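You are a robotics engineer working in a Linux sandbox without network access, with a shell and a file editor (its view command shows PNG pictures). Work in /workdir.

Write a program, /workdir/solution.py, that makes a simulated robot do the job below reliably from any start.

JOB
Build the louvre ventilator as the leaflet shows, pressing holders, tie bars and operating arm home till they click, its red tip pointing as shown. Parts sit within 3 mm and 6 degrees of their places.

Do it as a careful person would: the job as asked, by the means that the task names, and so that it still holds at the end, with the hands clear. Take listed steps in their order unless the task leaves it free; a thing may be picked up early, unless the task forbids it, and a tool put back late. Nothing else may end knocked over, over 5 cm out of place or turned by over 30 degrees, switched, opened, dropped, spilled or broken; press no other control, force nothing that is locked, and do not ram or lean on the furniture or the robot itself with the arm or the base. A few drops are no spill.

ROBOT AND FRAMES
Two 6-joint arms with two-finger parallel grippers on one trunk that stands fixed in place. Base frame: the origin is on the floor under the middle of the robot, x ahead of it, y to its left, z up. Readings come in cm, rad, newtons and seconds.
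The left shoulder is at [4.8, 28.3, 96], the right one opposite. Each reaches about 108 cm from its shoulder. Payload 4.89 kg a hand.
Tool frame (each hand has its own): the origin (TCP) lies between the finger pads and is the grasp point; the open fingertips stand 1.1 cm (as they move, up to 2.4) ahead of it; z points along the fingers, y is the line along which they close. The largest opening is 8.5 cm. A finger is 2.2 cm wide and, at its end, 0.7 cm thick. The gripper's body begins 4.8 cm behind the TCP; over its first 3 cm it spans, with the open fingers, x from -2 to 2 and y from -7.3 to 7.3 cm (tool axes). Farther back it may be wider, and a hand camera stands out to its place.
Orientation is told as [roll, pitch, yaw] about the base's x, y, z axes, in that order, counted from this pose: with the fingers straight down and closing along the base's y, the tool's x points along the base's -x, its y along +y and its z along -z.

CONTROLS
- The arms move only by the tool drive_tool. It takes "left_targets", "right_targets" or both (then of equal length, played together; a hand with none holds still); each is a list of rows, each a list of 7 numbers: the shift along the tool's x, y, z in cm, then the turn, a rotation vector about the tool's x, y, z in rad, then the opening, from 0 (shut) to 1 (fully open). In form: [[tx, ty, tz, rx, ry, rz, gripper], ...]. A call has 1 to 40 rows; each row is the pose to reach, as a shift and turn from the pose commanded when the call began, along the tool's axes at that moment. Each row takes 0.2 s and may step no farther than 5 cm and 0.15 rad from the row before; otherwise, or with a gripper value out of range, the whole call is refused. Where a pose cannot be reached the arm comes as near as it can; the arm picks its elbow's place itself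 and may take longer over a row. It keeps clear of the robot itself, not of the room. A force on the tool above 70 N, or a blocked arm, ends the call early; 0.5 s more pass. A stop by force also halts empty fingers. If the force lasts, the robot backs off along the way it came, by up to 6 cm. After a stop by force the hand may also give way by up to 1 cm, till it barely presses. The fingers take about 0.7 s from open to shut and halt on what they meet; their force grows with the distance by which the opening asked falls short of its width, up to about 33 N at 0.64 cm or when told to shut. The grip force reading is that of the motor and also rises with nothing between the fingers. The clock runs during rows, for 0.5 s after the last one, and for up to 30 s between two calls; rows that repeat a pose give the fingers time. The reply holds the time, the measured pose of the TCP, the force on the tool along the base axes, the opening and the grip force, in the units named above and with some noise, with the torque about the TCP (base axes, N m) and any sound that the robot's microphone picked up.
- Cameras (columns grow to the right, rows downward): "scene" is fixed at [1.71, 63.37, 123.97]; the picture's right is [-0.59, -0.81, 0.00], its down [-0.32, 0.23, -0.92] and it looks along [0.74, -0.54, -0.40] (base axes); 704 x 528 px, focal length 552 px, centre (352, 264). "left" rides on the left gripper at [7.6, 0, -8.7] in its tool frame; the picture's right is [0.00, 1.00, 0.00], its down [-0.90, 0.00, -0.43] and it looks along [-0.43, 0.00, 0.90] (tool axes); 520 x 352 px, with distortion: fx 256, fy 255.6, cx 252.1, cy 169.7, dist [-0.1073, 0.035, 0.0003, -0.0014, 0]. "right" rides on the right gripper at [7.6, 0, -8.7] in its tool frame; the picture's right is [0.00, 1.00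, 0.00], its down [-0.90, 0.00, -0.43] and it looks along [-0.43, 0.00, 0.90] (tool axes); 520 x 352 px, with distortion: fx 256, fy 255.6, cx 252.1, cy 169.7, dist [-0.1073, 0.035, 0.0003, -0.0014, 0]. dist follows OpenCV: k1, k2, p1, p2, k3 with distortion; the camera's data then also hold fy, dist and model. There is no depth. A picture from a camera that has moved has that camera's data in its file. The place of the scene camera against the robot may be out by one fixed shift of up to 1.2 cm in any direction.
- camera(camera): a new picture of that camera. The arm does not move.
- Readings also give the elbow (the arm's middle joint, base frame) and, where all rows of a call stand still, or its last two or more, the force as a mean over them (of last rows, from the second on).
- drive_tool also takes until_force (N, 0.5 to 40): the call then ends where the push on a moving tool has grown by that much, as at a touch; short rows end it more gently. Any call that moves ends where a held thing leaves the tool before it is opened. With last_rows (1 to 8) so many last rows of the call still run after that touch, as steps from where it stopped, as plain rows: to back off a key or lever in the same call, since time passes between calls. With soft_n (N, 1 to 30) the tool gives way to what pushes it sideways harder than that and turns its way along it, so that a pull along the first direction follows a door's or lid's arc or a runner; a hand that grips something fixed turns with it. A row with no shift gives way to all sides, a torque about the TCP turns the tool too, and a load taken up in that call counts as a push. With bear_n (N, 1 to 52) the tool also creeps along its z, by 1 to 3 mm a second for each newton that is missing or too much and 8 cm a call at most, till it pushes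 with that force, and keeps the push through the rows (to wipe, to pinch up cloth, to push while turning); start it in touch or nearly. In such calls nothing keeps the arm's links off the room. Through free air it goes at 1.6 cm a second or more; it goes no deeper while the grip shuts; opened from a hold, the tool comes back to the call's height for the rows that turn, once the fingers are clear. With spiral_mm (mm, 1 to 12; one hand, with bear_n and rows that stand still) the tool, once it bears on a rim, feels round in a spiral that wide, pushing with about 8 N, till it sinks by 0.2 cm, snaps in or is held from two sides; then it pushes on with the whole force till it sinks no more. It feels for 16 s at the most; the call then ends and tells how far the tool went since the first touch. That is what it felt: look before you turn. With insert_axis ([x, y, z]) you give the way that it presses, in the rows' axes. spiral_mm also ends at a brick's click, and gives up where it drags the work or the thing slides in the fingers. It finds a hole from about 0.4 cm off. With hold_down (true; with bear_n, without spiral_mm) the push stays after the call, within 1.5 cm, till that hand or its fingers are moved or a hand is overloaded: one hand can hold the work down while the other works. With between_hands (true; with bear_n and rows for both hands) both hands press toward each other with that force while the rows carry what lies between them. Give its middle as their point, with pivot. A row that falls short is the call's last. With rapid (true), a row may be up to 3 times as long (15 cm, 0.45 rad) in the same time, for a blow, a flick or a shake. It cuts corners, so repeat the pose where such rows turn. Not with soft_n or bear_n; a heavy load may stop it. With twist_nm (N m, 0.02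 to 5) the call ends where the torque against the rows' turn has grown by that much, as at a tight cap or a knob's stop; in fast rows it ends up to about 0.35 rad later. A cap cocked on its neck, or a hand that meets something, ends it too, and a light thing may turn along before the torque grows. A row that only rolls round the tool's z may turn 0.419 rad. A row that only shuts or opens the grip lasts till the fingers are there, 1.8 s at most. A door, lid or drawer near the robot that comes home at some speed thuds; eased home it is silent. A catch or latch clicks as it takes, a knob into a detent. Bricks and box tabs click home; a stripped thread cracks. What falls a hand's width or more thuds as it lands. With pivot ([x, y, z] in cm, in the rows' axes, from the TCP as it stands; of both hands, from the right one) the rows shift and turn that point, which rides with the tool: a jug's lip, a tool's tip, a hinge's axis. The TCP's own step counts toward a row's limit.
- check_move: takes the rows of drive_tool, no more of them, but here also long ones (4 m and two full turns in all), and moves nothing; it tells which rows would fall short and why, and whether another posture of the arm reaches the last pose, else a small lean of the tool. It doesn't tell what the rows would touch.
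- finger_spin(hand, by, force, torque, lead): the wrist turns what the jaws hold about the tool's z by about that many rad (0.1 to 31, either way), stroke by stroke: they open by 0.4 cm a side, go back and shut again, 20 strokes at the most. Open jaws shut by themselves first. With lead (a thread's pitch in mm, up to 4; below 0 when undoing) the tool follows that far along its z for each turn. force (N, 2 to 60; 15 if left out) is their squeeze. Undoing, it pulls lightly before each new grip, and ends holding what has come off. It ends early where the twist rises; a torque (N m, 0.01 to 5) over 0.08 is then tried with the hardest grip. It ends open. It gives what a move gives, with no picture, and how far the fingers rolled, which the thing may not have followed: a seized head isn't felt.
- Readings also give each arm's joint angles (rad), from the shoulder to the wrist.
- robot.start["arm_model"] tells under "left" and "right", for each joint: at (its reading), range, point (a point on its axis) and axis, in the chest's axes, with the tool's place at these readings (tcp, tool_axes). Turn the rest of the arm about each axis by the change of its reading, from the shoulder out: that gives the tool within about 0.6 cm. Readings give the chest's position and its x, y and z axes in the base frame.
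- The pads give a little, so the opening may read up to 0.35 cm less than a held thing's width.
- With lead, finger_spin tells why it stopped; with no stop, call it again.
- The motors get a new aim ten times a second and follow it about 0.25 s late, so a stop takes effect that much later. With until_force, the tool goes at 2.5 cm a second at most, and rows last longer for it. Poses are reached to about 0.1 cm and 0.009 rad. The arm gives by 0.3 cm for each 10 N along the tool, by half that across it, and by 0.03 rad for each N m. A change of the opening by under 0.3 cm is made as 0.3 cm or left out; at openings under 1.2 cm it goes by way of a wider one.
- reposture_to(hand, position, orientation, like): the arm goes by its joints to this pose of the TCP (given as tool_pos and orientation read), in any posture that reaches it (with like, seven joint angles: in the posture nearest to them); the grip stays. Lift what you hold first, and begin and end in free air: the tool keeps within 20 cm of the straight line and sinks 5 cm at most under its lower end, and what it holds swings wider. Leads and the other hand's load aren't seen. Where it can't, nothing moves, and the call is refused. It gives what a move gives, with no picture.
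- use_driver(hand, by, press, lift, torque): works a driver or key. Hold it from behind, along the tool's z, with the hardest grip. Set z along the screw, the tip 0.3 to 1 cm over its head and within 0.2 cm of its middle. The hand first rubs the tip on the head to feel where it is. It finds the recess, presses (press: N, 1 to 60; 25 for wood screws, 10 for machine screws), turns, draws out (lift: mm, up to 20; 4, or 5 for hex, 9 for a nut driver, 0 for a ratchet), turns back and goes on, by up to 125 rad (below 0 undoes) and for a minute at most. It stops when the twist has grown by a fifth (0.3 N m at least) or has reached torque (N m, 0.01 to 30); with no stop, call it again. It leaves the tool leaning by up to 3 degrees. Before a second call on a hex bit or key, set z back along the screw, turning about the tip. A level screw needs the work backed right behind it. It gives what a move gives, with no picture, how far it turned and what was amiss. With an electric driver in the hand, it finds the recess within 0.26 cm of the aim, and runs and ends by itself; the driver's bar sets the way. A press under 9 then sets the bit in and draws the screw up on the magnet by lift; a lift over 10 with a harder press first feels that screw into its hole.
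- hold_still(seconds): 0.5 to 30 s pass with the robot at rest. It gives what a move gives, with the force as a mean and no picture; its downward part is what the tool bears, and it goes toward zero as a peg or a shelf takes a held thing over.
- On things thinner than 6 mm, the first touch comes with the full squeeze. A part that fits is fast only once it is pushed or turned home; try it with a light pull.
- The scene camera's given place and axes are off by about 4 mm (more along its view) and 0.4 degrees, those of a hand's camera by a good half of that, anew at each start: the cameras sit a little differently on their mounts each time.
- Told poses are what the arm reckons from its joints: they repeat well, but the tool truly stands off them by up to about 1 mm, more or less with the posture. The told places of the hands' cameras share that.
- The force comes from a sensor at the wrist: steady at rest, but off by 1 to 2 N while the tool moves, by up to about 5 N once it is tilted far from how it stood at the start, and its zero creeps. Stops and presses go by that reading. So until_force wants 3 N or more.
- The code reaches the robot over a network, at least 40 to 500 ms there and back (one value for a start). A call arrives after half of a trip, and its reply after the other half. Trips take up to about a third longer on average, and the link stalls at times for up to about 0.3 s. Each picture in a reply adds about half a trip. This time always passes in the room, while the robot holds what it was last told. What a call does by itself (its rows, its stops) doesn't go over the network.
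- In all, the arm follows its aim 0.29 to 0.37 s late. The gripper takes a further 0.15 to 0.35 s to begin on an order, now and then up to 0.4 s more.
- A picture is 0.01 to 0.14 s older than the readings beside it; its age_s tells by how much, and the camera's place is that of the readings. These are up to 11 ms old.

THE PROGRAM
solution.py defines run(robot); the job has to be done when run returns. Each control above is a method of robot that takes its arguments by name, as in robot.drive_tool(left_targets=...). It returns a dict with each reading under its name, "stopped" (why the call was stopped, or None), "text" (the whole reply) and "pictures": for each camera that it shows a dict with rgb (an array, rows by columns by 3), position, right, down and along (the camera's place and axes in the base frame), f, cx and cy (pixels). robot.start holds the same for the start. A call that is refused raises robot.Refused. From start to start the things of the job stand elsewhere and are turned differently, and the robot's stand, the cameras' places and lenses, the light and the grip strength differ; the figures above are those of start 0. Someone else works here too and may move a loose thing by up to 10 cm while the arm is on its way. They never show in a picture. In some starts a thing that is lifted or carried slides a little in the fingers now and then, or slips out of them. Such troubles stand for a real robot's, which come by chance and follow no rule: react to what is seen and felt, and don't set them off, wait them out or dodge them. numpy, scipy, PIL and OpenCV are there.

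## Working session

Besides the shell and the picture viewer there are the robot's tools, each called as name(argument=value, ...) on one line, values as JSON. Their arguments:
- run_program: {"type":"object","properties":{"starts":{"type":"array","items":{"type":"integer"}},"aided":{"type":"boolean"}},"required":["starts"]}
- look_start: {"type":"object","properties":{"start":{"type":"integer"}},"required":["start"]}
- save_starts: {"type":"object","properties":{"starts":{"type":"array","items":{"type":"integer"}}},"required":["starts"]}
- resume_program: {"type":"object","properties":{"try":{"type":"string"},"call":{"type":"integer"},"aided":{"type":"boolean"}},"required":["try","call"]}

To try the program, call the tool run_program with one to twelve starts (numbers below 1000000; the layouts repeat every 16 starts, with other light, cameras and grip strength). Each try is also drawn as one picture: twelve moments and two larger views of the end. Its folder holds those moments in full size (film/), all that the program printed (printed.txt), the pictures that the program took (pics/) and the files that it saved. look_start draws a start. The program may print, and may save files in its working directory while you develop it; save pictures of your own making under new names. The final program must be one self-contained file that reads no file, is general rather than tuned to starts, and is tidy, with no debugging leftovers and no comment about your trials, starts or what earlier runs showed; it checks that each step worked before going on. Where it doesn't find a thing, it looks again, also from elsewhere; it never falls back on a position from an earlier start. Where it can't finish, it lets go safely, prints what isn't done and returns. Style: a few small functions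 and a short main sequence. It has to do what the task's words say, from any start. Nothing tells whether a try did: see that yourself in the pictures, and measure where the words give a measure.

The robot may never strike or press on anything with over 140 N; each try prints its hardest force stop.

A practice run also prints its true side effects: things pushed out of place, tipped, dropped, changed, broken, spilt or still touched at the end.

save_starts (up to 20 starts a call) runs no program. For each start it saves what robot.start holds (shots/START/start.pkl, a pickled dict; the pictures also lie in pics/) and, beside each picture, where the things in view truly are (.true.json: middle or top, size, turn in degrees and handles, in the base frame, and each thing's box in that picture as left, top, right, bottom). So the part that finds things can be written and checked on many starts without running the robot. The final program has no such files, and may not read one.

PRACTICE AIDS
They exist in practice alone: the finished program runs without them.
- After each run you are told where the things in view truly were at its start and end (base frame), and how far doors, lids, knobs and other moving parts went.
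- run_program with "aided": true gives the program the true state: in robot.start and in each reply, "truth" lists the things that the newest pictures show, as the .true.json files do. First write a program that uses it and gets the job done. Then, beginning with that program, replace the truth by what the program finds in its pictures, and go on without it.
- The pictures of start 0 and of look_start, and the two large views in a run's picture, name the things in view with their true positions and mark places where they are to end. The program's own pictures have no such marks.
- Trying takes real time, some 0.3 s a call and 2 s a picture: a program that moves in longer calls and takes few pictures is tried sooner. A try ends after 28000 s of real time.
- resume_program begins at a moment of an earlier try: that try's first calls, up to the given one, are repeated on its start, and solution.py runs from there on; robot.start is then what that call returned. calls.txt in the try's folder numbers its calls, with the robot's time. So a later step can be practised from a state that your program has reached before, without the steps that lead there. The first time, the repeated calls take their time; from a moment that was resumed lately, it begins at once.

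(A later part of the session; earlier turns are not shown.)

```bash
cd /workdir && cat src/5_work.py
```

```text
# ---------------------------------------------------------------- taking and setting down

# hold is the tool's pose in the part's axes, closing the same before the fingers have turned the part.
Grasp = collections.namedtuple('Grasp', 'cost width hold closing leans')
# The arm that sets the part in with that grasp, turned by flip, and the arm and grasp that first take it.
Plan = collections.namedtuple('Plan', 'arm part grasp flip first_arm first_grasp')
HALF_TURNS = (0.0, np.pi)


def grasp_at(cost, point, width, heading, tilt, lean=0.0):
    """A way to hold a part; tilt (along the part) and lean (across it) are in degrees."""
    hold, foot = pose(point) @ yaw(heading) @ pitch(-np.radians(tilt)) @ DOWN, shift(point[0], 0, 0.5)
    return Grasp(cost, width, hold, foot @ roll(np.radians(lean)) @ inv(foot) @ hold, bool(lean))


def low_grasp(cost, x, width, heading, tilt, lean=0.0, above=0.14):
    """A grasp of a flat part, with the fingertips so far above what it lies on."""
    tip = pitch(-np.radians(tilt))[[0, 2], :3] @ (0, 0, -fingertip(width))
    height = above - tip[1] + 1.1 * abs(np.sin(np.radians(tilt))) + 1.4 * abs(np.sin(np.radians(lean)))
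    return grasp_at(cost, (x - 0.55 * tip[0] * np.cos(heading), 0, height), width, heading, tilt, lean)


GRASPS = {
    FRAME: [grasp_at(cost, (x, y, 4.2), width, heading + half_turn, 0) for half_turn in HALF_TURNS
            for cost, x, y, width, heading in ((0, -13.6, 3.35, 1.35, np.pi / 2), (0, -13.6, -3.35, 1.35, np.pi / 2),
                                               (9, 0, 18, 1.94, 0), (9, 0, -18, 1.94, 0))],
    HOLDER: [grasp_at(cost + extra, (0, 0, z), 1.38, heading, tilt) for heading in HALF_TURNS
             for z, extra in ((8.9, 0), (10.3, 9)) for tilt, cost in ((28, 0), (36, 0.8), (20, 1.2), (44, 2.5))],
    SLAT: [grasp_at(0.35 * abs(x) + abs(tilt) / 15 + extra, (x, 0, z), 0.4, heading, tilt)
           for heading in HALF_TURNS for z, extra in ((6.6, 0), (8.6, 9))
           for x in (0, -2, 2, -4, 4, -6, 6) for tilt in (0, 10, 20, -15, -30, -40)],
    BAR: [low_grasp(0.3 * abs(x) + (tilt / 25) ** 2 + 0.3 * abs(lean), x, 1.4, heading, tilt, lean)
          for heading in HALF_TURNS for x in PITCH * np.array((-0.5, 0.5, -1.5, 1.5))
          for tilt in (0, 12, 24, -12, -24, -36, -45) for lean in (0, -12, 12)],
    LEVER: [low_grasp((tilt / 10) ** 2 + abs(lean), 0, 1.58, heading, tilt, lean, above=0.7)
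            for heading in HALF_TURNS for tilt in (0, 12, -12) for lean in (0, -7, 7)],
}


def lying_grasps(part):
    """Ways to hold a part near either end, as it lies."""
    way = max(LYING[part.shape], key=lambda way: (part.pose @ inv(way))[2, 2])
    length, width, height = np.ptp(carry(way, part.shape.points), axis=0)
    grasps = [low_grasp(abs(tilt) / 30 + 0.5 * abs(x) + 0.3 * abs(lean), x, width, heading, tilt, lean,
                        above=max(0.14, height - 1.0))
              for heading in HALF_TURNS for x in (0.35 * length, -0.35 * length, length / 2 - 1.2, 1.2 - length / 2)
              for tilt, lean in ((0, 0), (25, 0), (-25, 0), (40, 0), (-40, 0), (55, 0), (0, 14), (0, -14))]
    return [grasp._replace(hold=inv(way) @ grasp.hold, closing=inv(way) @ grasp.closing) for grasp in grasps]


def flips_of(shape):
    """The turns about the vertical that leave a part as it is."""
    return (0.0,) if shape is LEVER else HALF_TURNS


def lifted(tool, thing, least=0.0):
    """The tool raised so far that the thing, rising with it, clears all that stands on the table."""
    return shift(z=max(least, ABOVE_ALL - thing.outline[:, 2].min())) @ tool


def tool_for(arm, target, height=0.0):
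    """The tool's pose that puts the held part at that height over the target."""
    return shift(z=height) @ target @ inv(arm.part.local)


def spare_reach(arm, part, tool):
    """The reach that the arm has to spare with the part in hand, there and lifted."""
    return min(arm.spare(tool), arm.spare(lifted(tool, part, 3.0)))


def meeting(plan):
    """The part's pose when it is passed from hand to hand: both point down and toward each other."""
    first, second = plan.first_grasp.hold, plan.grasp.hold
    up, left = -unit(first[:3, 2] + second[:3, 2]), plan.arm.side * unit(first[:3, 2] - second[:3, 2])
    turned = pose(turn=Rotation.from_matrix([np.cross(left, up), left, up]).as_rotvec())
    where = shift(68, 0, 100) @ turned @ pose(-(first[:3, 3] + second[:3, 3]) / 2)
    return lifted(shift(z=2) @ where, Thing(plan.part.shape, where))


def can_pass(plan):
    """Whether both hands reach the part at their meeting, clear of each other and of the part."""
    part, hands = Thing(plan.part.shape, meeting(plan)), []
    for arm, grasp in ((plan.first_arm, plan.first_grasp), (plan.arm, plan.grasp)):
        tool = part.pose @ grasp.hold
        hands.append(arm.gripper(tool, grasp.width + 2 * SLACK))
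        if min(arm.spare(tool), arm.spare(tool @ shift(z=-14))) < 2 or hands[-1].gap(part, 0.3) < 0.3:
            return False
    return hands[0].gap(hands[1], 0.8) >= 0.8


class Stance:
    """An arm with a grasp on a part, where it takes the part or lets it go."""

    def __init__(self, arm, part, grasp, tool, flip=0.0):
        self.arm, self.part, self.grasp, self.tool, self.flip = arm, part, grasp, tool, flip
        self.spare = spare_reach(arm, part, tool)

    def leads_to(self, end):
        """An upright part stays in the hand as it is; any other is passed to the other hand."""
        if self.part.upright:
            return self.arm is end.arm and self.grasp is end.grasp
        facing = self.grasp.hold[:3, 2] @ end.grasp.hold[:3, 2]
        return self.arm is not end.arm and -0.4 < facing < 0.5 and not end.grasp.leans


def effort(start, end):
    return ((start.grasp.cost + end.grasp.cost) / 2 + 0.4 * max(0, 5 - min(start.spare, end.spare))
            + 0.03 * norm(start.tool[:3, 3] - start.arm.shoulder) + 0.3 * norm(turn_of(end.tool @ inv(DOWN))))


def choose(bench, parts, target, grasps=None, may_turn=True):
    """The easiest choice of arm, part and grasp that can both take the part and set it at the target."""
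    @functools.cache
    def room(stance, part, height, slack):
        others = [thing for thing in bench.things if thing is not part]
        return bench.clearance(stance.arm, shift(z=height) @ stance.tool, stance.grasp.width + slack, others)

    shape = parts[0].shape
    grasps, flips = grasps or GRASPS[shape], flips_of(shape) if may_turn else (0.0,)
    starts = [Stance(arm, part, grasp, part.pose @ grasp.closing) for part in parts
              for grasp in (grasps if part.upright else lying_grasps(part)) for arm in bench.arms]
    ends = [Stance(arm, Thing(shape, target @ yaw(flip)), grasp, target @ yaw(flip) @ grasp.hold, flip)
            for arm in bench.arms for grasp in grasps for flip in flips]
    starts, ends = ([stance for stance in stances if stance.spare > 0] for stances in (starts, ends))
    pairs = [(start, end) for end in ends for start in starts if start.leads_to(end)]
    for start, end in sorted(pairs, key=lambda pair: effort(*pair)):
        plan = Plan(end.arm, start.part, end.grasp, end.flip, start.arm, start.grasp)
        if (room(start, plan.part, 0.4, SLACK) > 0.42 and room(end, plan.part, 1.6 * (shape is LEVER), EASE) > 0.1
                and (start.arm is end.arm or can_pass(plan))):
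            return plan
    return None


def choose_for_seat(bench, part, seat):
    """The plan to set a part into a seat; a part that is to lie there may be held anywhere."""
    grasps = GRASPS[part.shape] * bool(seat.upright) + lying_grasps(seat) * (part.shape in (BAR, LEVER))
    return choose(bench, [part], seat.pose, grasps)


def look_again(bench, part, picture):
    """Makes sure that a thing, and what it stands on, is where it was; a part in a slot goes with its stand."""
    if bench.frame in (part, part.base):
        bench.check_frame(picture)
        return
    if part.base:
        bench.confirm(part.base, [picture], level_spread(part.base, 0.8, 0.05))
    if part.base and part.shape in (HOLDER, SLAT):
        with contextlib.suppress(Moved):
            bench.confirm(part, [picture], level_spread(part, 0.3, 0.02))
    else:
        bench.confirm(part, [picture], level_spread(part, 0.8, 0.08))


def grip(arm, part, grasp):
    """Shuts the fingers on the part, which must then be felt between them."""
    miss = inv(arm.pose) @ part.pose @ grasp.closing
    arm.set_opening(0)
    if abs(arm.width - grasp.width) > 0.3:
        arm.set_opening(max(arm.width, grasp.width) + EASE)
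        raise Moved(part, 'is not between the fingers')
    arm.part, arm.part_width, arm.origin = part, grasp.width, Thing(part.shape, part.pose, part.base)
    part.put(arm.pose @ pose(miss[:3, 3] * (1, 0, 1), turn_of(miss) * (0, 1, 0)) @ inv(grasp.hold), arm)


def close_on(bench, arm, part, grasp):
    """Looks at the part once more, comes down round it and grips it."""
    start = part.pose @ grasp.closing
    look_again(bench, part, bench.picture_from(arm, lifted(start, arm.gripper(start, 0), 4.0)))
    up = part.pose[:3, 2] if part.upright else np.array((0, 0, 1))
    entry, near = (pose(height * up) @ part.pose @ grasp.closing for height in (3.5, 0.5))
    arm.opening = min(FULL_OPENING, grasp.width + SLACK)
    arm.move([shift(z=arm.pose[2, 3] - entry[2, 3]) @ entry], hold=4)
    if not arm.drive([entry, near], until_force=6) or arm.pose[2, 3] > near[2, 3] + 0.3:
        raise Moved(part, 'is in the way of the fingers')
    if part.shape in (BAR, LEVER) and part.base is not bench.frame:
        bench.confirm(part, [bench.picture(arm)], level_spread(part, 0.3, 0.02))
    arm.settle(part.pose @ grasp.closing, tolerance=0.08, tries=3)
    grip(arm, part, grasp)


def pass_over(bench, plan):
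    """Passes the part from the hand that took it to the other one."""
    giver, taker, part = plan.first_arm, plan.arm, plan.part
    bench.park(taker)
    bench.travel(giver, tool_for(giver, meeting(plan)))
    tool = part.pose @ plan.grasp.hold
    taker.opening = min(FULL_OPENING, plan.grasp.width + 2 * SLACK)
    bench.travel(taker, tool @ shift(z=-14))
    try:
        taker.move([tool @ shift(z=-0.5)], until_force=6)
        taker.settle(tool, tolerance=0.08, tries=3)
        grip(taker, part, plan.grasp)
        giver.part, taker.origin = None, giver.origin
        giver.set_opening(min(FULL_OPENING, giver.width + 2 * SLACK))
    finally:
        for arm in (taker, giver):
            if not arm.part:
                arm.drive([arm.pose @ shift(z=-14)])
                bench.park(arm)


def take(bench, plan):
    """Grips the part, lifts it clear, and brings it into the hand that is to set it in."""
    arm = plan.first_arm
    close_on(bench, arm, plan.part, plan.first_grasp)
    arm.drive([shift(z=3) @ arm.pose, arm.within_reach(lifted(tool_for(arm, arm.origin.pose), arm.origin))], stride=2.5)
    if arm is not plan.arm:
        pass_over(bench, plan)


def measure_hold(bench, arm, pictures):
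    """Corrects how the part sits in the fingers; tells by how much it was off."""
    part, before = arm.part, arm.part.outline
    axes = pose(arm.pose[:3, 3], turn_of(part.pose))
    twist = 0.006 * (part.shape in (SLAT, BAR))
    little = (0, 0.15, 0, 0, 0.03, 0) if part.shape is HOLDER else (0.4, 0.15, 0.3, 0, 0.03, twist)
    much = (1.6, 0.15, 1.6, 0, 0.25, twist)
    kept, slid = (Fit(part, pictures, bench.things, spread, axes=axes) for spread in (little, much))
    fit = slid if slid.support > kept.support + 0.05 else kept
    if fit.support < 0.42:
        raise Trouble(f'cannot see how the {part.shape.name} sits in the fingers')
    part.put(fit.pose, arm)
    return norm(part.outline - before, axis=1).max()


def side_steps(radius):
    """Offsets to try in turn when a part catches: none, then all round."""
    return [shift()] + [yaw(k * np.pi / 4) @ shift(radius) @ yaw(-k * np.pi / 4) for k in (0, 4, 2, 6, 1, 5, 3, 7)]


def set_down(bench, arm, seat):
    """Sets the held part down in a seat of its stand, or where else it has lain."""
    bench.travel(arm, lifted(tool_for(arm, seat.pose), seat))
    picture = bench.picture(arm)
    if seat.base:
        bench.confirm(seat.base, [picture], level_spread(seat.base, 0.8, 0.05))
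    with contextlib.suppress(Trouble):
        measure_hold(bench, arm, [picture])
    for step in side_steps(0.15):
        goal = step @ seat.pose
        arm.drive([tool_for(arm, goal, 2.8)], until_force=6)
        arm.settle(tool_for(arm, goal, max(2.8, arm.part.pose[2, 3] - goal[2, 3])), tolerance=0.08, tries=3)
        arm.drive([tool_for(arm, goal, -0.2)], stride=0.15, until_force=4)
        if arm.part.pose[2, 3] - goal[2, 3] < 0.7:
            break
    arm.release(seat.pose, seat.base)


def put_away(bench, arm):
    """Sets the held part down where it came from, or else in a free seat."""
    seats = [arm.origin] * (arm.origin.base is not bench.frame) + bench.free_seats(arm.part)
    for seat, flip in itertools.product(seats, flips_of(arm.part.shape)):
        turned = Thing(seat.shape, seat.pose @ yaw(flip), seat.base)
        hand = arm.gripper(tool_for(arm, turned.pose))
        if (hand.pose[2, 2] < -0.5 and spare_reach(arm, turned, hand.pose) > 0
                and all(hand.gap(thing, 0.1) > 0 for thing in bench.things)):
            return set_down(bench, arm, turned)
    raise Trouble(f'no room to set the {arm.part.shape.name} down')


def nudge(bench, thing, target):
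    """Grips a thing where it stands and moves it to the target without lifting it."""
    plan, base, step = choose(bench, [thing], target, may_turn=False), thing.base, inv(thing.pose) @ target
    if plan is None:
        raise Trouble(f'no way to grip the {thing.shape.name}')
    arm = plan.arm
    close_on(bench, arm, thing, plan.grasp)
    goal = arm.origin.pose @ step
    try:
        arm.move([tool_for(arm, goal)], stride=0.4, until_force=30)
        arm.settle(tool_for(arm, goal), tolerance=0.04)
    finally:
        if arm.part:
            arm.release(goal, base)


# ---------------------------------------------------------------- fitting parts

# view: where, from its seat, the held part is looked at. heights: the heights over its seat at
# which it is felt whether it has caught; the first is just clear. touch: the force that tells so.
# inside: the height under which it has gone in. pressed: where to press it home.
Joint = collections.namedtuple('Joint', 'view heights touch inside pressed')
JOINTS = {
    HOLDER: Joint(shift(z=3.1), (1.95, 1.3, 0.95, 0.6), 10.0, 1.1, [(0, 0, 9.9)]),
    SLAT: Joint(shift(z=10.4), (9.2, 8.75, 8.52, 7.78, 7.55, 7.2, 6.9, 5.6, 4.2, 2.8, 1.4, 0.4, 0.15, -0.05, -0.25),
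                2.2, 0.45, []),
    BAR: Joint(shift(-4.5, 0, 4.5), (1.45, 0.9, 0.65, 0.4), 2.6, 0.58,
               [(PITCH * k, 0, 1.0) for k in (0.5, -0.5, 1.5, -1.5)]),
    LEVER: Joint(shift(0, -3, 9.5), (1.6, 0.95, 0.6), 2.6, 0.78, [(0, 0, 1.55)]),
}
OUTWARD_LEAN = 0.004     # the holders lean apart by a hair, which lets the slats in more easily
PIN = (0, 0, 10.4)


class Place:
    """Where a part belongs, in the frame's axes; holders are the places that it rests in.

    chosen is the part that has been taken for it, part the same once it is home.
    """

    def __init__(self, name, shape, local, holders=()):
        self.name, self.shape, self.local, self.holders = name, shape, local, holders
        self.chosen = self.part = None

    def target(self, frame):
        """The place as the frame lies now, lined up with the pins of its holders."""
        nominal = frame.pose @ self.local
        if not self.holders or not all(holder.part for holder in self.holders):
            return nominal
        along, across, _ = np.transpose([carry(inv(nominal) @ holder.part.pose, PIN) for holder in self.holders])
        return nominal @ pose((along.mean(), across.mean(), 0), (0, 0, np.polyfit(along, across, 1)[0]))

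    def lean(self, frame):
        """How far the pin of the holder in this place stands off where it should."""
        return norm((carry(self.part.pose, PIN) - carry(self.target(frame), PIN))[:2])


def leaflet():
    """The places in the leaflet's order."""
    holders = [Place(f'holder {k + 1}', HOLDER, shift(x, y, 0.6) @ pitch(np.sign(x) * OUTWARD_LEAN))
               for k, (x, y) in enumerate(SOCKETS)]
    rows = holders[:5], holders[5:]
    slats = [Place(f'slat {k + 1}', SLAT, shift(0, SOCKETS[k][1], 2.6), pair) for k, pair in enumerate(zip(*rows))]
    bars = [Place(f'{name} tie bar', BAR, shift(x, 0, 10.5) @ yaw(np.pi / 2), row)
            for name, x, row in zip(('far', 'near'), (ROW, -ROW), rows)]
    return [*holders, *slats, *bars, Place('operating arm', LEVER, shift(*TAB, 3.65))]


def straighten(bench, holders, tolerance):
    """Measures how the holders lean, and sets those upright that lean by more than the tolerance."""
    for last in (False, False, False, True):
        middle = np.mean([carry(holder.part.pose, (0, 0, 7)) for holder in holders], axis=0)
        pictures = bench.views_of(middle, 27)
        bench.check_frame(pictures[1])
        pictures = [bench.placed_by_frame(picture) for picture in pictures]
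        for holder in holders:
            with contextlib.suppress(Moved):
                bench.confirm(holder.part, pictures, (0, 0, 0, 0.05, 0.05, 0), holder.part.pose)
        crooked = [holder for holder in holders if holder.lean(bench.frame) > tolerance]
        if last or not crooked:
            return
        for holder in crooked:
            nudge(bench, holder.part, holder.target(bench.frame))


def line_up(bench, plan, place, watched):
    """Looks at the held part beside its place until it rests there; gives the pose that it is to take."""
    arm, view = plan.arm, JOINTS[place.shape].view
    for _ in range(4):
        goal = tool_for(arm, view @ place.target(bench.frame) @ yaw(plan.flip))
        climb = goal[2, 3] - arm.pose[2, 3]
        arrived = arm.drive([shift(z=climb) @ arm.pose, goal] if climb > 1 else [goal], until_force=6)
        if not arrived:
            arm.rise(1.5)
        if measure_hold(bench, arm, bench.look_at_work(arm, watched)) < 0.35 and arrived:
            return place.target(bench.frame) @ yaw(plan.flip)
    raise Trouble(f'the {place.shape.name} does not come to rest over its place')


def feel_in(arm, goal):
    """Lowers the part into its place until it meets something; gives the load on the free hand."""
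    shape = arm.part.shape
    joint, ends = JOINTS[shape], carry(arm.part.local, [shape.low.min(0), shape.high.max(0)])
    approach = [tool_for(arm, goal, height) for height in (joint.view[2, 3], joint.heights[0] + 0.7)]
    clear = arm.drive(approach, until_force=6)
    rest = arm.load
    for height in joint.heights if clear else ():
        if height == joint.heights[0]:
            arm.settle(tool_for(arm, goal, height), ends, 0.1, 3)
        else:
            arm.drive([tool_for(arm, goal, height)], stride=0.3)
        push = arm.load - rest
        if push[2] > joint.touch or shape is SLAT and abs(push[4]) > 0.2:
            break
    return rest


def push_down(arm, goal, rest, limit, lowest):
    """Pushes straight down in small steps until a click, the force limit or the lowest height."""
    clicks = arm.clicks
    while arm.clicks == clicks and arm.load[2] - rest[2] < limit and arm.pose[2, 3] > lowest:
        level = shift(z=arm.pose[2, 3] - goal[2, 3]) @ goal
        if not arm.drive([shift(z=-0.35) @ between(arm.pose, level, 0.7)], stride=0.2):
            return
    arm.drive([shift(z=max(0, arm.load[2] - rest[2] - 2) / 18) @ arm.pose])


def bring_in(bench, plan, place, watched):
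    """Sets the held part into its place, stepping aside whenever it catches; gives the tool's pose there."""
    arm, joint, along = plan.arm, JOINTS[place.shape], 0.0
    for step in side_steps(0.1):
        goal = (shift(along) if place.shape is SLAT else step) @ line_up(bench, plan, place, watched)
        clicks, rest = arm.clicks, feel_in(arm, goal)
        if place.shape in (HOLDER, BAR) and arm.clicks == clicks and arm.part.pose[2, 3] - goal[2, 3] < joint.inside:
            push_down(arm, tool_for(arm, goal), rest, 28, tool_for(arm, goal)[2, 3] - 0.6)
        if arm.clicks > clicks or arm.part.pose[2, 3] - goal[2, 3] < joint.inside:
            return tool_for(arm, goal)
        push = arm.load - rest
        along -= 0.06 * np.sign(arm.pose[0, 3] - goal[0, 3] - 100 * push[4] / max(push[2], 1))
    raise Trouble(f'the {place.shape.name} does not go in')


def press_home(arm, part, tool):
    """Presses the part down with the shut fingers, holding the hand as it did when placing it."""
    shut = arm.gripper(pose(turn=turn_of(tool)), 0).outline
    tips, clicks = shut[shut[:, 2] < shut[:, 2].min() + 0.1].mean(0), arm.clicks
    for spot in JOINTS[part.shape].pressed:
        goal = pose(carry(part.pose, spot) - tips, turn_of(tool))
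        if arm.spare(goal) > 0 and arm.clicks == clicks:
            arm.opening = 1.3
            arm.drive([shift(z=arm.pose[2, 3] - goal[2, 3]) @ goal], hold=6)
            arm.drive([shift(z=0.5) @ goal], until_force=6)
            arm.set_opening(0)
            push_down(arm, goal, arm.load, 52, goal[2, 3] - 1.2)
            arm.withdraw()


def is_seated(bench, part, place, pictures):
    """Measures where the released part is; true if that is its place."""
    spread = {HOLDER: (0, 0, 0, 0.04, 0.04, 0), SLAT: (0.3, 0.2, 1.0, 0, 0.04, 0),
              BAR: (0.3, 0.3, 1.0, 0, 0.05, 0.01), LEVER: (0.2, 0.2, 1.0, 0, 0.06, 0.08)}[part.shape]
    bench.confirm(part, pictures, spread, part.pose)
    return abs(part.pose[2, 3] - place.target(bench.frame)[2, 3]) < 0.22


def lay_aside(bench, part):
    """Takes a part off the frame and sets it down on a stand."""
    for seat in bench.free_seats(part):
        plan = choose_for_seat(bench, part, seat)
        if plan:
            take(bench, plan)
            return set_down(bench, plan.arm, Thing(seat.shape, seat.pose @ yaw(plan.flip), seat.base))
    raise Trouble(f'no room to set the {part.shape.name} down')


def install(bench, plan, place):
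    """Fits the held part, lets go, and checks that it is home."""
    arm, part = plan.arm, plan.part
    on_view = Thing(part.shape, JOINTS[part.shape].view @ place.target(bench.frame) @ yaw(plan.flip))
    bench.travel(arm, lifted(tool_for(arm, on_view.pose), on_view))
    bench.check_frame(bench.picture(arm))
    tools = [arm.pose, tool_for(arm, on_view.pose), tool_for(arm, place.target(bench.frame) @ yaw(plan.flip))]
    watched, clicks = bench.post_watcher(arm, on_view, tools), arm.clicks
    tool = bring_in(bench, plan, place, watched)
    arm.release(place.target(bench.frame), bench.frame)
    if arm.clicks == clicks:
        press_home(arm, part, tool)
    place.part = part if arm.clicks > clicks else None
    arm.set_opening(FULL_OPENING)
    seated = is_seated(bench, part, place, bench.look_at_work(arm, watched))
    if seated and part.shape is SLAT:
        place.part = part
    if place.part is None:
        lay_aside(bench, part)
        if seated and part.shape in (BAR, LEVER):
            part.put(part.pose @ inv(LYING[part.shape][0]) @ LYING[part.shape][2], part.base)
            raise Trouble(f'the {place.name} goes in without a click; it may be upside down')
        raise Trouble(f'the {place.name} is not home')


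# ---------------------------------------------------------------- the job

def clear_up(bench):
    """Takes the hands up, finds again what is missing, and puts away what a hand still holds."""
    for arm in bench.arms:
        arm.withdraw(0.5 + 2 * bool(arm.part))
    for thing in list(bench.missing):
        if thing.base not in bench.arms and all(thing is not place.part for place in bench.places):
            bench.find_again(thing)
        bench.missing.remove(thing)
    for arm in bench.arms:
        if arm.part:
            put_away(bench, arm)


def by_way_of_stand(bench, parts, target):
    """A plan that sets one of the parts into a seat from which it can be taken to the target, and that seat."""
    for part in parts:
        here = part.pose, part.base
        for seat in bench.free_seats(part):
            part.put(seat.pose, seat.base)
            onward = choose(bench, [part], target)
            part.put(*here)
            plan = onward and choose_for_seat(bench, part, seat)
            if plan:
                return plan, Thing(seat.shape, seat.pose @ yaw(plan.flip), seat.base)
    raise Trouble(f'no way to bring the {parts[0].shape.name} to its place')


def fetch(bench, place):
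    """Takes a part for the place; if no hand can bring one there at once, by way of a stand."""
    for _ in range(3):
        target = place.target(bench.frame)
        parts = [thing for thing in bench.things if thing.shape is place.shape and thing.base is not bench.frame]
        plan = choose(bench, parts, target)
        plan, seat = (plan, None) if plan else by_way_of_stand(bench, parts, target)
        place.chosen = plan.part
        take(bench, plan)
        if seat is None:
            return plan
        set_down(bench, plan.arm, seat)
    raise Trouble(f'the {place.shape.name} does not get to its place')


def is_over(part, frame):
    return (np.abs(carry(inv(frame.pose), part.outline)) < FRAME.high.max(0))[:, :2].all(1).any()


def fill(bench, place, attempt):
    """Builds in the part for one place."""
    if place.part:
        return
    if place.chosen and is_over(place.chosen, bench.frame):
        lay_aside(bench, place.chosen)
    if place.holders:
        straighten(bench, place.holders, 0.12 - 0.01 * attempt)
    install(bench, fetch(bench, place), place)


def in_easy_reach(bench, place):
    placed = Thing(place.shape, place.target(bench.frame))
    return any(spare_reach(arm, placed, placed.pose @ grasp.hold) > 3.5
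               for arm in bench.arms for grasp in GRASPS[place.shape])


def draw_frame_nearer(bench, attempt):
    """Slides the frame toward the robot if a place on it is hard to reach."""
    if not all(in_easy_reach(bench, place) for place in bench.places):
        nudge(bench, bench.frame, shift(-4.3) @ bench.frame.pose)


def persist(bench, step, *arguments):
    """Carries out a step, and after a trouble clears up and begins it anew."""
    for attempt in range(7):
        try:
            clear_up(bench)
            return step(bench, *arguments, attempt)
        except Trouble as trouble:
            print(f'Trouble: {trouble}.')
            if isinstance(trouble, Moved) and trouble.thing not in bench.missing:
                bench.missing.append(trouble.thing)
    raise Trouble('it does not work')


def run(robot):
    bench = Bench(robot, leaflet())
    try:
        bench.survey()
        persist(bench, draw_frame_nearer)
        for place in bench.places:
            persist(bench, fill, place)
    except Trouble as trouble:
        print(f'Stopped: {trouble}. Not done:', ', '.join(place.name for place in bench.places if not place.part))
        bench.missing.clear()
        with contextlib.suppress(Trouble):
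            clear_up(bench)
    for arm in bench.arms:
        with contextlib.suppress(Trouble):
            bench.park(arm)
```

```bash
cd /workdir && ls runs | tail -14; for s in 55 62; do echo == $s; grep -n '!!' runs/039_start$s/trace.txt | head; cat runs/039_start$s/printed.txt | head -20; done
```

```text
038_start56
038_start57
039_start43
039_start55
039_start58
039_start59
039_start60
039_start61
039_start62
039_start63
039_start64
039_start65
039_start66
039_start67
== 55
885:[570] !! take Moved the tie bar is in the way of the fingers
886:[570] !! fill Moved the tie bar is in the way of the fingers
1176:[738] !! bring_in Trouble the tie bar does not go in
1177:[738] !! fill Trouble the tie bar does not go in
Trouble: the tie bar is in the way of the fingers.
Trouble: the tie bar does not go in.
calls 891 t 1750 real 1747 cpu 72
== 62
871:[561] !! take Moved the tie bar is in the way of the fingers
872:[561] !! fill Moved the tie bar is in the way of the fingers
Trouble: the tie bar is in the way of the fingers.
calls 680 t 1364 real 1391 cpu 57
```

```bash
cd /workdir && cat src/3_arms.py
```

```text
# ---------------------------------------------------------------- arms

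DOWN = pitch(np.pi)                      # fingers straight down, camera on the robot's side
CAMERA = shift(7.6, 0, -8.7) @ pitch(-0.4453)
REACH = 80.6                             # shoulder to wrist, a little short of the stretched arm
ROLL_LIMIT = 2.98
LINK_RADII = np.array([4.5, 7.5, 3.0, 5.5, 7.0, 7.0, 7.0, 6.0, 6.0, 6.0, 7.5, 7.5])
ABOVE_ALL = TABLE + 13.0                 # a little over the tallest part
SLACK = 1.15                             # how much wider than a part the fingers open to take it
EASE = 0.7                               # and to let it go


class Trouble(Exception):
    """A step did not work."""


class Moved(Trouble):
    """A thing is no longer where it was."""

    def __init__(self, thing, how='is not where it was'):
        super().__init__(f'the {thing.shape.name} {how}')
        self.thing = thing


def between(start, goal, fraction):
    step = inv(start) @ goal
    return start @ pose(fraction * step[:3, 3], fraction * turn_of(step))


def subdivided(start, poses, stride=4.0):
    """The way from start through the poses, in steps that one row may take."""
    way = []
    for goal in poses:
        step = inv(start) @ goal
        count = int(max(norm(step[:3, 3]) / stride, norm(turn_of(step)) / 0.125)) + 1
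        way += [between(start, goal, k / count) for k in range(1, count + 1)]
        start = goal
    return way


def sweep(start, goal, long_way):
    """Poses from start to goal that turn about the vertical, so that what is held stays upright."""
    relative = goal @ inv(start)
    *_, z, w = Rotation.from_matrix(relative[:3, :3]).as_quat(canonical=True)
    spin = 2 * np.arctan2(z, w)
    rest = turn_of(yaw(-spin) @ relative)
    spin -= long_way * np.copysign(2 * np.pi, spin)
    offset = goal[:3, 3] - start[:3, 3]
    count = int(max(norm(offset) / 3.6, (abs(spin) + norm(rest)) / 0.115)) + 1
    return [pose(start[:3, 3] + t * offset) @ yaw(t * spin) @ pose(turn=t * rest) @ pose(turn=turn_of(start))
            for t in np.linspace(0, 1, count + 1)]


class Arm:
    """One arm: its readings, what it can reach, and its plain moves."""

    def __init__(self, robot, name):
        self.robot, self.name = robot, name
        self.side = 1 if name == 'left' else -1
        self.shoulder = np.add(robot.start['chest position'], (6.0, 42.0 * self.side, 0.0))
        self.parking = shift(52, 52 * self.side, 106) @ DOWN
        self.mount, self.clarity = np.eye(4), 0.75
        self.opening = FULL_OPENING
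        self.part, self.part_width, self.origin = None, 0.0, None
        self.clicks = 0
        self.read(robot.start)

    def read(self, reply):
        turn = Rotation.from_euler('xyz', reply[f'{self.name}_orientation']).as_rotvec()
        self.pose = pose(reply[f'{self.name}_tool_pos'], turn) @ DOWN
        self.load = np.array([*reply[f'{self.name}_force'], *reply[f'{self.name}_moment']], float)
        self.width = reply[f'{self.name}_gripper_width']
        self.stopped = reply['stopped']
        self.clicks += any(line.startswith('heard') and ('snap' in line or 'click' in line)
                           for line in reply['text'].splitlines())

    def gripper(self, tool=None, opening=None):
        opening = np.clip(self.width if opening is None else opening, 0, FULL_OPENING)
        return Thing(gripper_shape(round(float(opening), 1)), self.pose if tool is None else tool)

    def posture(self, tool):
        """For a pose of the tool: the reach to spare, the last joint's angle, and points on the arm."""
        tip, ahead = tool[:3, 3], tool[:3, 2]
        third = tip - 24.2 * ahead
        flat = (third - self.shoulder)[:2]
        swing = np.arctan2(flat[1], flat[0]) + self.side * np.arcsin(13.4 / max(norm(flat), 14))
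        across = np.array([-np.sin(swing), np.cos(swing), 0])
        link = unit(np.cross(ahead, across))
        second = third - 10 * link
        first = second + 13.4 * self.side * across
        span, outward = norm(first - self.shoulder), unit(first - self.shoulder)
        along = (42.5 ** 2 - 39.2 ** 2 + span ** 2) / (2 * span)
        elbow = self.shoulder + along * outward + np.sqrt(max(42.5 ** 2 - along ** 2, 0)) * np.cross(outward, across)
        points = np.array([tip, tip - 6 * ahead, (tool @ CAMERA)[:3, 3], tip - 15 * ahead, third, second,
                           *np.linspace(first, elbow, 5), elbow - 13.8 * self.side * across])
        return REACH - span, np.arctan2(tool[:3, 1] @ link, -tool[:3, 0] @ link), points

    def spare(self, tool):
        """The reach to spare at a pose; below zero if the arm or its last joint cannot get there."""
        spare, angle, _ = self.posture(tool)
        return min(spare, 20 * (ROLL_LIMIT - abs(angle)), 40 * (0.9 - abs(tool[1, 2])))

    def within_reach(self, tool):
        """The pose, drawn level toward the shoulder as far as needed to reach it."""
        for _ in range(3):
            inward = unit((self.shoulder - tool[:3, 3]) * (1, 1, 0))
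            tool = pose(inward * 1.1 * max(0, 0.3 - self.posture(tool)[0])) @ tool
        return tool

    def gap(self, tool, other, other_tool=None):
        """The room between this arm, with its tool at that pose, and the other arm."""
        mine, theirs = self.posture(tool)[2], other.posture(other.pose if other_tool is None else other_tool)[2]
        return (norm(mine[:, None] - theirs, axis=2) - LINK_RADII[:, None] - LINK_RADII).min()

    def drive(self, poses, hold=2, stride=4.0, **options):
        """Moves the tool through the poses and stays for some rows; false if it was stopped."""
        way = subdivided(self.pose, poses, stride)
        way += way[-1:] * hold
        while way:
            steps = [inv(self.pose) @ goal for goal in way[:40]]
            steps = list(itertools.takewhile(lambda step: norm(turn_of(step)) < 1.5, steps))
            rows = [[*map(float, (*step[:3, 3], *turn_of(step))), self.opening / FULL_OPENING] for step in steps]
            try:
                self.read(self.robot.drive_tool(**{f'{self.name}_targets': rows}, **options))
            except self.robot.Refused as refusal:
                raise Trouble(f'a move of the {self.name} arm was refused: {refusal}')
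            self.check_hold()
            if self.stopped:
                return False
            way = subdivided(self.pose, way[len(steps):], stride + 0.5)
        return True

    def move(self, poses, **options):
        """A drive that nothing should stop."""
        if not self.drive(poses, **options):
            raise Trouble(f'the {self.name} arm was stopped: {self.stopped}')

    def settle(self, goal, points=((0, 0, 0),), tolerance=0.05, tries=4):
        """Moves to the goal, and again until the points (in the tool's axes) are as near as asked."""
        for _ in range(tries):
            self.move([goal])
            if norm((carry(self.pose, points) - carry(goal, points)) * (1, 1, 0.4), axis=1).max() < tolerance:
                return

    def check_hold(self):
        if self.part and (self.width < self.part_width - 0.25 or 'left the tool' in str(self.stopped)):
            part, self.part = self.part, None
            part.put(part.pose, None)
            raise Moved(part, 'has slipped out of the fingers')

    def set_opening(self, opening):
        self.opening = opening
        self.drive([self.pose])

    def rise(self, height):
        """Straight up as far as the arm reaches, then drawn in toward the shoulder."""
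        self.drive([self.within_reach(shift(z=z) @ self.pose) for z in np.linspace(0, height, 4)[1:]], stride=2.5)

    def withdraw(self, margin=0.5):
        """Takes the hand, and what it holds, up above all things."""
        lowest = min(thing.outline[:, 2].min() for thing in (self.gripper(), self.part) if thing)
        if lowest < ABOVE_ALL + margin:
            self.rise(ABOVE_ALL + margin - lowest)

    def release(self, where, base):
        """Opens the fingers a little, leaving the part there, and withdraws."""
        part, self.part = self.part, None
        part.put(where, base)
        self.set_opening(self.part_width + EASE)
        self.withdraw()
```

```bash
cd /workdir && cat src/4_bench.py
```

```text
# ---------------------------------------------------------------- the bench

# How well the edges of a thing must match for it to count as found, and as still where it was.
SURE = {FRAME: 0.42, BLOCK: 0.42, RACK: 0.5, BAR: 0.58, LEVER: 0.52, HOLDER: 0.45, SLAT: 0.45}
STILL = {FRAME: 0.36, BLOCK: 0.3, RACK: 0.38, BAR: 0.46, LEVER: 0.4, HOLDER: 0.3, SLAT: 0.33}
SURE_ASTRAY = 0.6        # for a part that may lie anywhere and any way
BEYOND_DOUBT = 0.78


def looking_at(point, distance, heading, tilt):
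    """The pose of a tool whose camera, turned so and tilted so from straight down, looks at the point."""
    camera = pose(point) @ yaw(heading) @ pitch(-tilt) @ DOWN @ shift(z=-distance)
    return camera @ inv(CAMERA)


def level_spread(thing, reach, turn):
    """The spread of a fit that lets a thing slide and turn on what it rests on."""
    up = np.abs(thing.pose[2, :3]) > 0.75
    return (*(reach * ~up), *(turn * up))


def can_rest(shape, where, things):
    """Whether a shape at that pose rests on the table or on one of the things, and stands in none."""
    core = (shape.low + shape.high) / 2 + np.linspace(-0.3, 0.3, 25)[:, None, None] * (shape.high - shape.low)
    if any(thing.distance(carry(where, core.reshape(-1, 3)), 0.1) == 0 for thing in things):
        return False
    body = Thing(shape, where)
    return body.outline[:, 2].min() < TABLE + 0.8 or any(body.gap(thing, 1.2) < 1.2 for thing in things)


class Bench:
    """Both arms and everything known to be on the table."""

    def __init__(self, robot, places):
        self.robot, self.places = robot, places
        self.arms = [Arm(robot, 'left'), Arm(robot, 'right')]
        self.things = []
        self.missing = []
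        self.frame = Thing(FRAME, np.eye(4))
        self.far_limit = np.inf

    def other(self, arm):
        return self.arms[arm is self.arms[0]]

    def members(self, thing):
        return [member for member in self.things if member.base is thing]

    def free_seats(self, part):
        """Where on the stands there is room for the part."""
        seats = (Thing(part.shape, stand.pose @ seat, stand) for stand in self.things
                 for seat in SEATS.get((part.shape, stand.shape), ()))
        return [seat for seat in seats
                if all(seat.gap(thing, 1) >= 1 for thing in self.things if thing not in (seat.base, part))]

    # moving

    def clearance(self, arm, tool, opening=None, things=None, limit=1.5):
        """The room between the arm at that pose, with what it holds, and the things and the table."""
        moving = [arm.gripper(tool, opening)]
        if arm.part:
            moving.append(Thing(arm.part.shape, tool @ arm.part.local))
        wrist = arm.posture(tool)[2][4:8]
        lowest = min(wrist[:, 2].min() - 7, *(thing.outline[:, 2].min() for thing in moving))
        room = min(limit, lowest - TABLE)
        if lowest < ABOVE_ALL + 0.2:
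            for thing in self.things if things is None else things:
                if thing is not arm.part:
                    room = min(room, thing.distance(wrist, limit + 7) - 7, *(thing.gap(body, limit) for body in moving))
        return room

    def drawn_back(self, arm, tool):
        """The pose, drawn toward the robot so that it is in reach and keeps off the leaflet."""
        points = arm.gripper(tool).outline
        if arm.part:
            points = np.vstack([points, carry(tool @ arm.part.local, arm.part.shape.points)])
        excess = (points[:, 0] - self.far_limit - 0.3 * (points[:, 2] - ABOVE_ALL)).max()
        return arm.within_reach(shift(x=-max(0, excess)) @ tool)

    def route(self, arm, goal):
        """Poses that lead to the goal clear of all things."""
        needed = min(0.8, self.clearance(arm, arm.pose) - 0.1, self.clearance(arm, goal) - 0.1)
        for lift, long_way in itertools.product((0, 4, 9, 15), (False, True)):
            middle = [self.drawn_back(arm, shift(z=lift) @ tool) for tool in sweep(arm.pose, goal, long_way)]
            way = subdivided(arm.pose, [*middle, goal])
            angles = np.array([arm.posture(tool)[1] for tool in (arm.pose, *way)])
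            if np.abs(np.diff(angles)).max() < 1 and all(self.clearance(arm, tool) >= needed for tool in way):
                return way
        raise Trouble(f'no clear way for the {arm.name} arm')

    def travel(self, arm, goal):
        """Takes the tool to a pose above the things; the other arm first makes way if need be."""
        way, other = self.route(arm, arm.within_reach(goal)), self.other(arm)
        if min(arm.gap(tool, other) for tool in way) < 2.5:
            self.park(other)
        arm.move(way)

    def park(self, arm):
        arm.move(self.route(arm, arm.parking))

    # looking

    def picture(self, arm):
        data = self.robot.camera(camera=arm.name)['pictures'][arm.name]
        return Picture(data, arm, [hand.gripper() for hand in self.arms])

    def picture_from(self, arm, tool):
        if not arm.part:
            arm.opening = FULL_OPENING
        self.travel(arm, tool)
        return self.picture(arm)

    def overview(self, back=0.0):
        """Pictures of the whole table from high up."""
        return [self.picture_from(arm, shift(x - back, y * arm.side, 110) @ DOWN) for arm in self.arms
                for x, y in ((60, 44), (80, 42), (78, 14), (60, 14))]

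    def views_of(self, point, distance):
        """Pictures of a place from three sides, by the nearer of the free hands."""
        arm = min(self.arms, key=lambda arm: (bool(arm.part), norm(point - arm.shoulder)))
        views = [looking_at(carry(pose(point) @ yaw(heading), (4, 0, 0)), distance, heading, 0.4)
                 for heading in np.array((0.9, 0, -1.3)) * arm.side]
        return [self.picture_from(arm, self.drawn_back(arm, tool)) for tool in views]

    def locate(self, thing, pictures, area=WORK_AREA, astray=False):
        """Searches the area for a thing on the table, or for one astray in any rest; true if it is found."""
        shape, members = thing.shape, self.members(thing)
        scene = [other for other in self.things if other is not thing and other not in members]
        rivals = [other for other in scene if other.shape is shape and astray]
        length = np.ptp(shape.points, axis=0).max()
        spread = (2.5 if shape in (BAR, RACK) else 0.8, 0.8, 0.4 * astray,
                  0.1 * astray, 0.6 / length * astray, 1.2 / length)
        needed = SURE_ASTRAY if astray else SURE[shape]
        best, support, base = thing.pose, needed, thing.base
        for rest, ways in perches(shape) if astray else [(np.eye(4), [np.eye(4)])]:
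            candidates = search(thing, members, pictures, area, rest @ ways[0])
            free = (where @ inv(ways[0]) for where in candidates if can_rest(shape, where, scene))
            for where, way in itertools.product(itertools.islice(free, 6), ways):
                thing.put(where @ way, None)
                fit = Fit(thing, pictures, scene, spread, members, where, rivals)
                doubtful = fit.count <= 100 or astray and fit.weakest < needed - 0.1
                if fit.support > support and not doubtful and can_rest(shape, fit.pose, scene):
                    best, support, base = fit.pose, fit.support, None
            if support > BEYOND_DOUBT:
                break
        thing.put(best @ yaw(np.pi * (shape is FRAME and best[0, 0] < 0)), base)
        if support > needed and thing not in self.things:
            self.things.append(thing)
        return support > needed

    def look_for(self, thing, pictures, area=WORK_AREA, astray=False):
        """Finds a thing in the pictures, or else in new ones of the whole table."""
        if not (self.locate(thing, pictures, area, astray)
                or any(self.locate(thing, self.overview(back), WORK_AREA, astray) for back in (3, 7))):
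            raise Trouble(f'cannot find the {thing.shape.name}')

    def seen_seated(self, part, pictures):
        """Whether the part is in a free seat or in one of its places; if so, it is put there."""
        places = [place for place in self.places if place.shape is part.shape and place.part in (None, part)]
        seats = self.free_seats(part) + [Thing(part.shape, place.target(self.frame), self.frame) for place in places]
        scene = [thing for thing in self.things if thing is not part]
        fits = [(Fit(seat, pictures, scene, (0.3, 0.3, 0.6, 0.03, 0.03, 0.02)), seat) for seat in seats]
        fit, seat = max(fits, key=lambda pair: pair[0].support * (pair[0].count > 100))
        if fit.count > 100 and fit.support > SURE[part.shape] + 0.1 and fit.weakest > SURE[part.shape]:
            part.put(fit.pose, seat.base)
            return True
        return False

    def find_again(self, thing):
        """Finds a thing that has been moved or has fallen, and first what it stood on."""
        if thing.base:
            self.find_again(thing.base)
        x, y, _ = thing.middle
        half = 14 + np.ptp(thing.shape.points, axis=0).max() / 2
        pictures, is_part = self.views_of((x, y, TABLE + 3), 36), thing.shape in LYING
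        if not (is_part and self.seen_seated(thing, pictures)):
            self.look_for(thing, pictures, (x - half, x + half, y - half, y + half), is_part)

    def confirm(self, thing, pictures, spread, axes=None):
        """Corrects where a thing is; the pictures must show it about there."""
        fit = Fit(thing, pictures, self.things, spread, self.members(thing), axes)
        if fit.count < 25 or fit.weakest < STILL[thing.shape]:
            raise Moved(thing)
        thing.put(fit.pose, thing.base)

    def check_frame(self, picture):
        """Corrects where the frame is for the hand that took the picture."""
        kept, turned = (Fit(self.frame, [picture], self.things, spread, self.members(self.frame))
                        for spread in ((0.3, 0.3, 0, 0, 0, 0), (1.0, 1.0, 0, 0, 0, 0.04)))
        fit = turned if turned.support > kept.support + 0.03 else kept
        if fit.weakest < STILL[FRAME]:
            raise Moved(self.frame)
        self.frame.put(fit.pose, None)
        return picture

    def placed_by_frame(self, picture):
        """The picture, with its camera's place corrected by the frame that it shows."""
        fit = Fit(self.frame, [picture], self.things, (0.3, 0.3, 0.15, 0.002, 0.002, 0.004), self.members(self.frame))
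        if fit.count > 100 and fit.support > SURE[FRAME]:
            picture.told = self.frame.pose @ inv(fit.pose) @ picture.told
        return picture

    def look_at_work(self, arm, watched):
        own = self.check_frame(self.picture(arm))
        return [own, self.placed_by_frame(self.picture(self.other(arm)))] if watched else [own]

    def post_watcher(self, arm, part, tools):
        """Sets the other hand where it best sees the part from the side; false if there is no room."""
        watcher, options = self.other(arm), []
        hiding = [thing for thing in self.things if thing is not arm.part] + [part, arm.gripper(tools[-1])]
        for heading, tilt, distance in itertools.product(np.arange(0, 1.7, 0.4), (0.9, 1.1), (25, 30, 36, 44)):
            tool = self.drawn_back(watcher, looking_at(part.middle + (0, 0, 2.5), distance, arm.side * heading, tilt))
            if watcher.spare(tool) > 0 and min(watcher.gap(tool, arm, at) for at in tools) > 3.5:
                hidden = np.any([thing.hides(part.outline, (tool @ CAMERA)[:3, 3]) for thing in hiding], axis=0)
                broadside = 1.5 - abs(tool[:3, 1] @ tools[-1][:3, 1])
                options.append(((~hidden).mean() * broadside ** 0.5 / distance ** 0.7, tool))
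        watcher.opening = FULL_OPENING
        for _, tool in sorted(options, key=lambda option: -option[0]):
            if self.clearance(watcher, tool, FULL_OPENING) >= 1.2:
                way = self.route(watcher, tool)
                if min(watcher.gap(step, arm) for step in way) > 2:
                    return watcher.drive(way)
        return False

    def survey(self):
        """Finds the frame, calibrates both hand cameras on it, and finds all the parts."""
        for arm in self.arms:
            arm.rise(110 - arm.pose[2, 3])
        pictures = self.overview()
        self.look_for(self.frame, pictures)
        self.far_limit = self.frame.middle[0] + 19
        for arm in self.arms:
            self.calibrate_camera(arm)
        for shape, stand in ((HOLDER, Thing(BLOCK, np.eye(4))), (SLAT, Thing(RACK, np.eye(4)))):
            self.things += [Thing(shape, seat, stand) for seat in SEATS[shape, stand.shape]]
            self.look_for(stand, pictures)
        for shape in (LEVER, BAR, BAR):
            self.look_for(Thing(shape, np.eye(4)), pictures)

    def calibrate_camera(self, arm):
        views = ((-3, 34, 0, 0.45), (-4, 30, -1.3, 0.45), (-6, 29, 0, 0.15), (-6, 29, 1.2, 0.45), (3, 31, 0, 0.9))
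        for _ in range(3):
            tools = [looking_at(self.frame.middle + (x, 0, 0), distance, heading * arm.side, tilt)
                     for x, distance, heading, tilt in views]
            if calibrate(arm, self.frame, [self.picture_from(arm, tool) for tool in tools], self.things):
                return
            self.find_again(self.frame)
        raise Trouble(f'cannot calibrate the {arm.name} camera')
```

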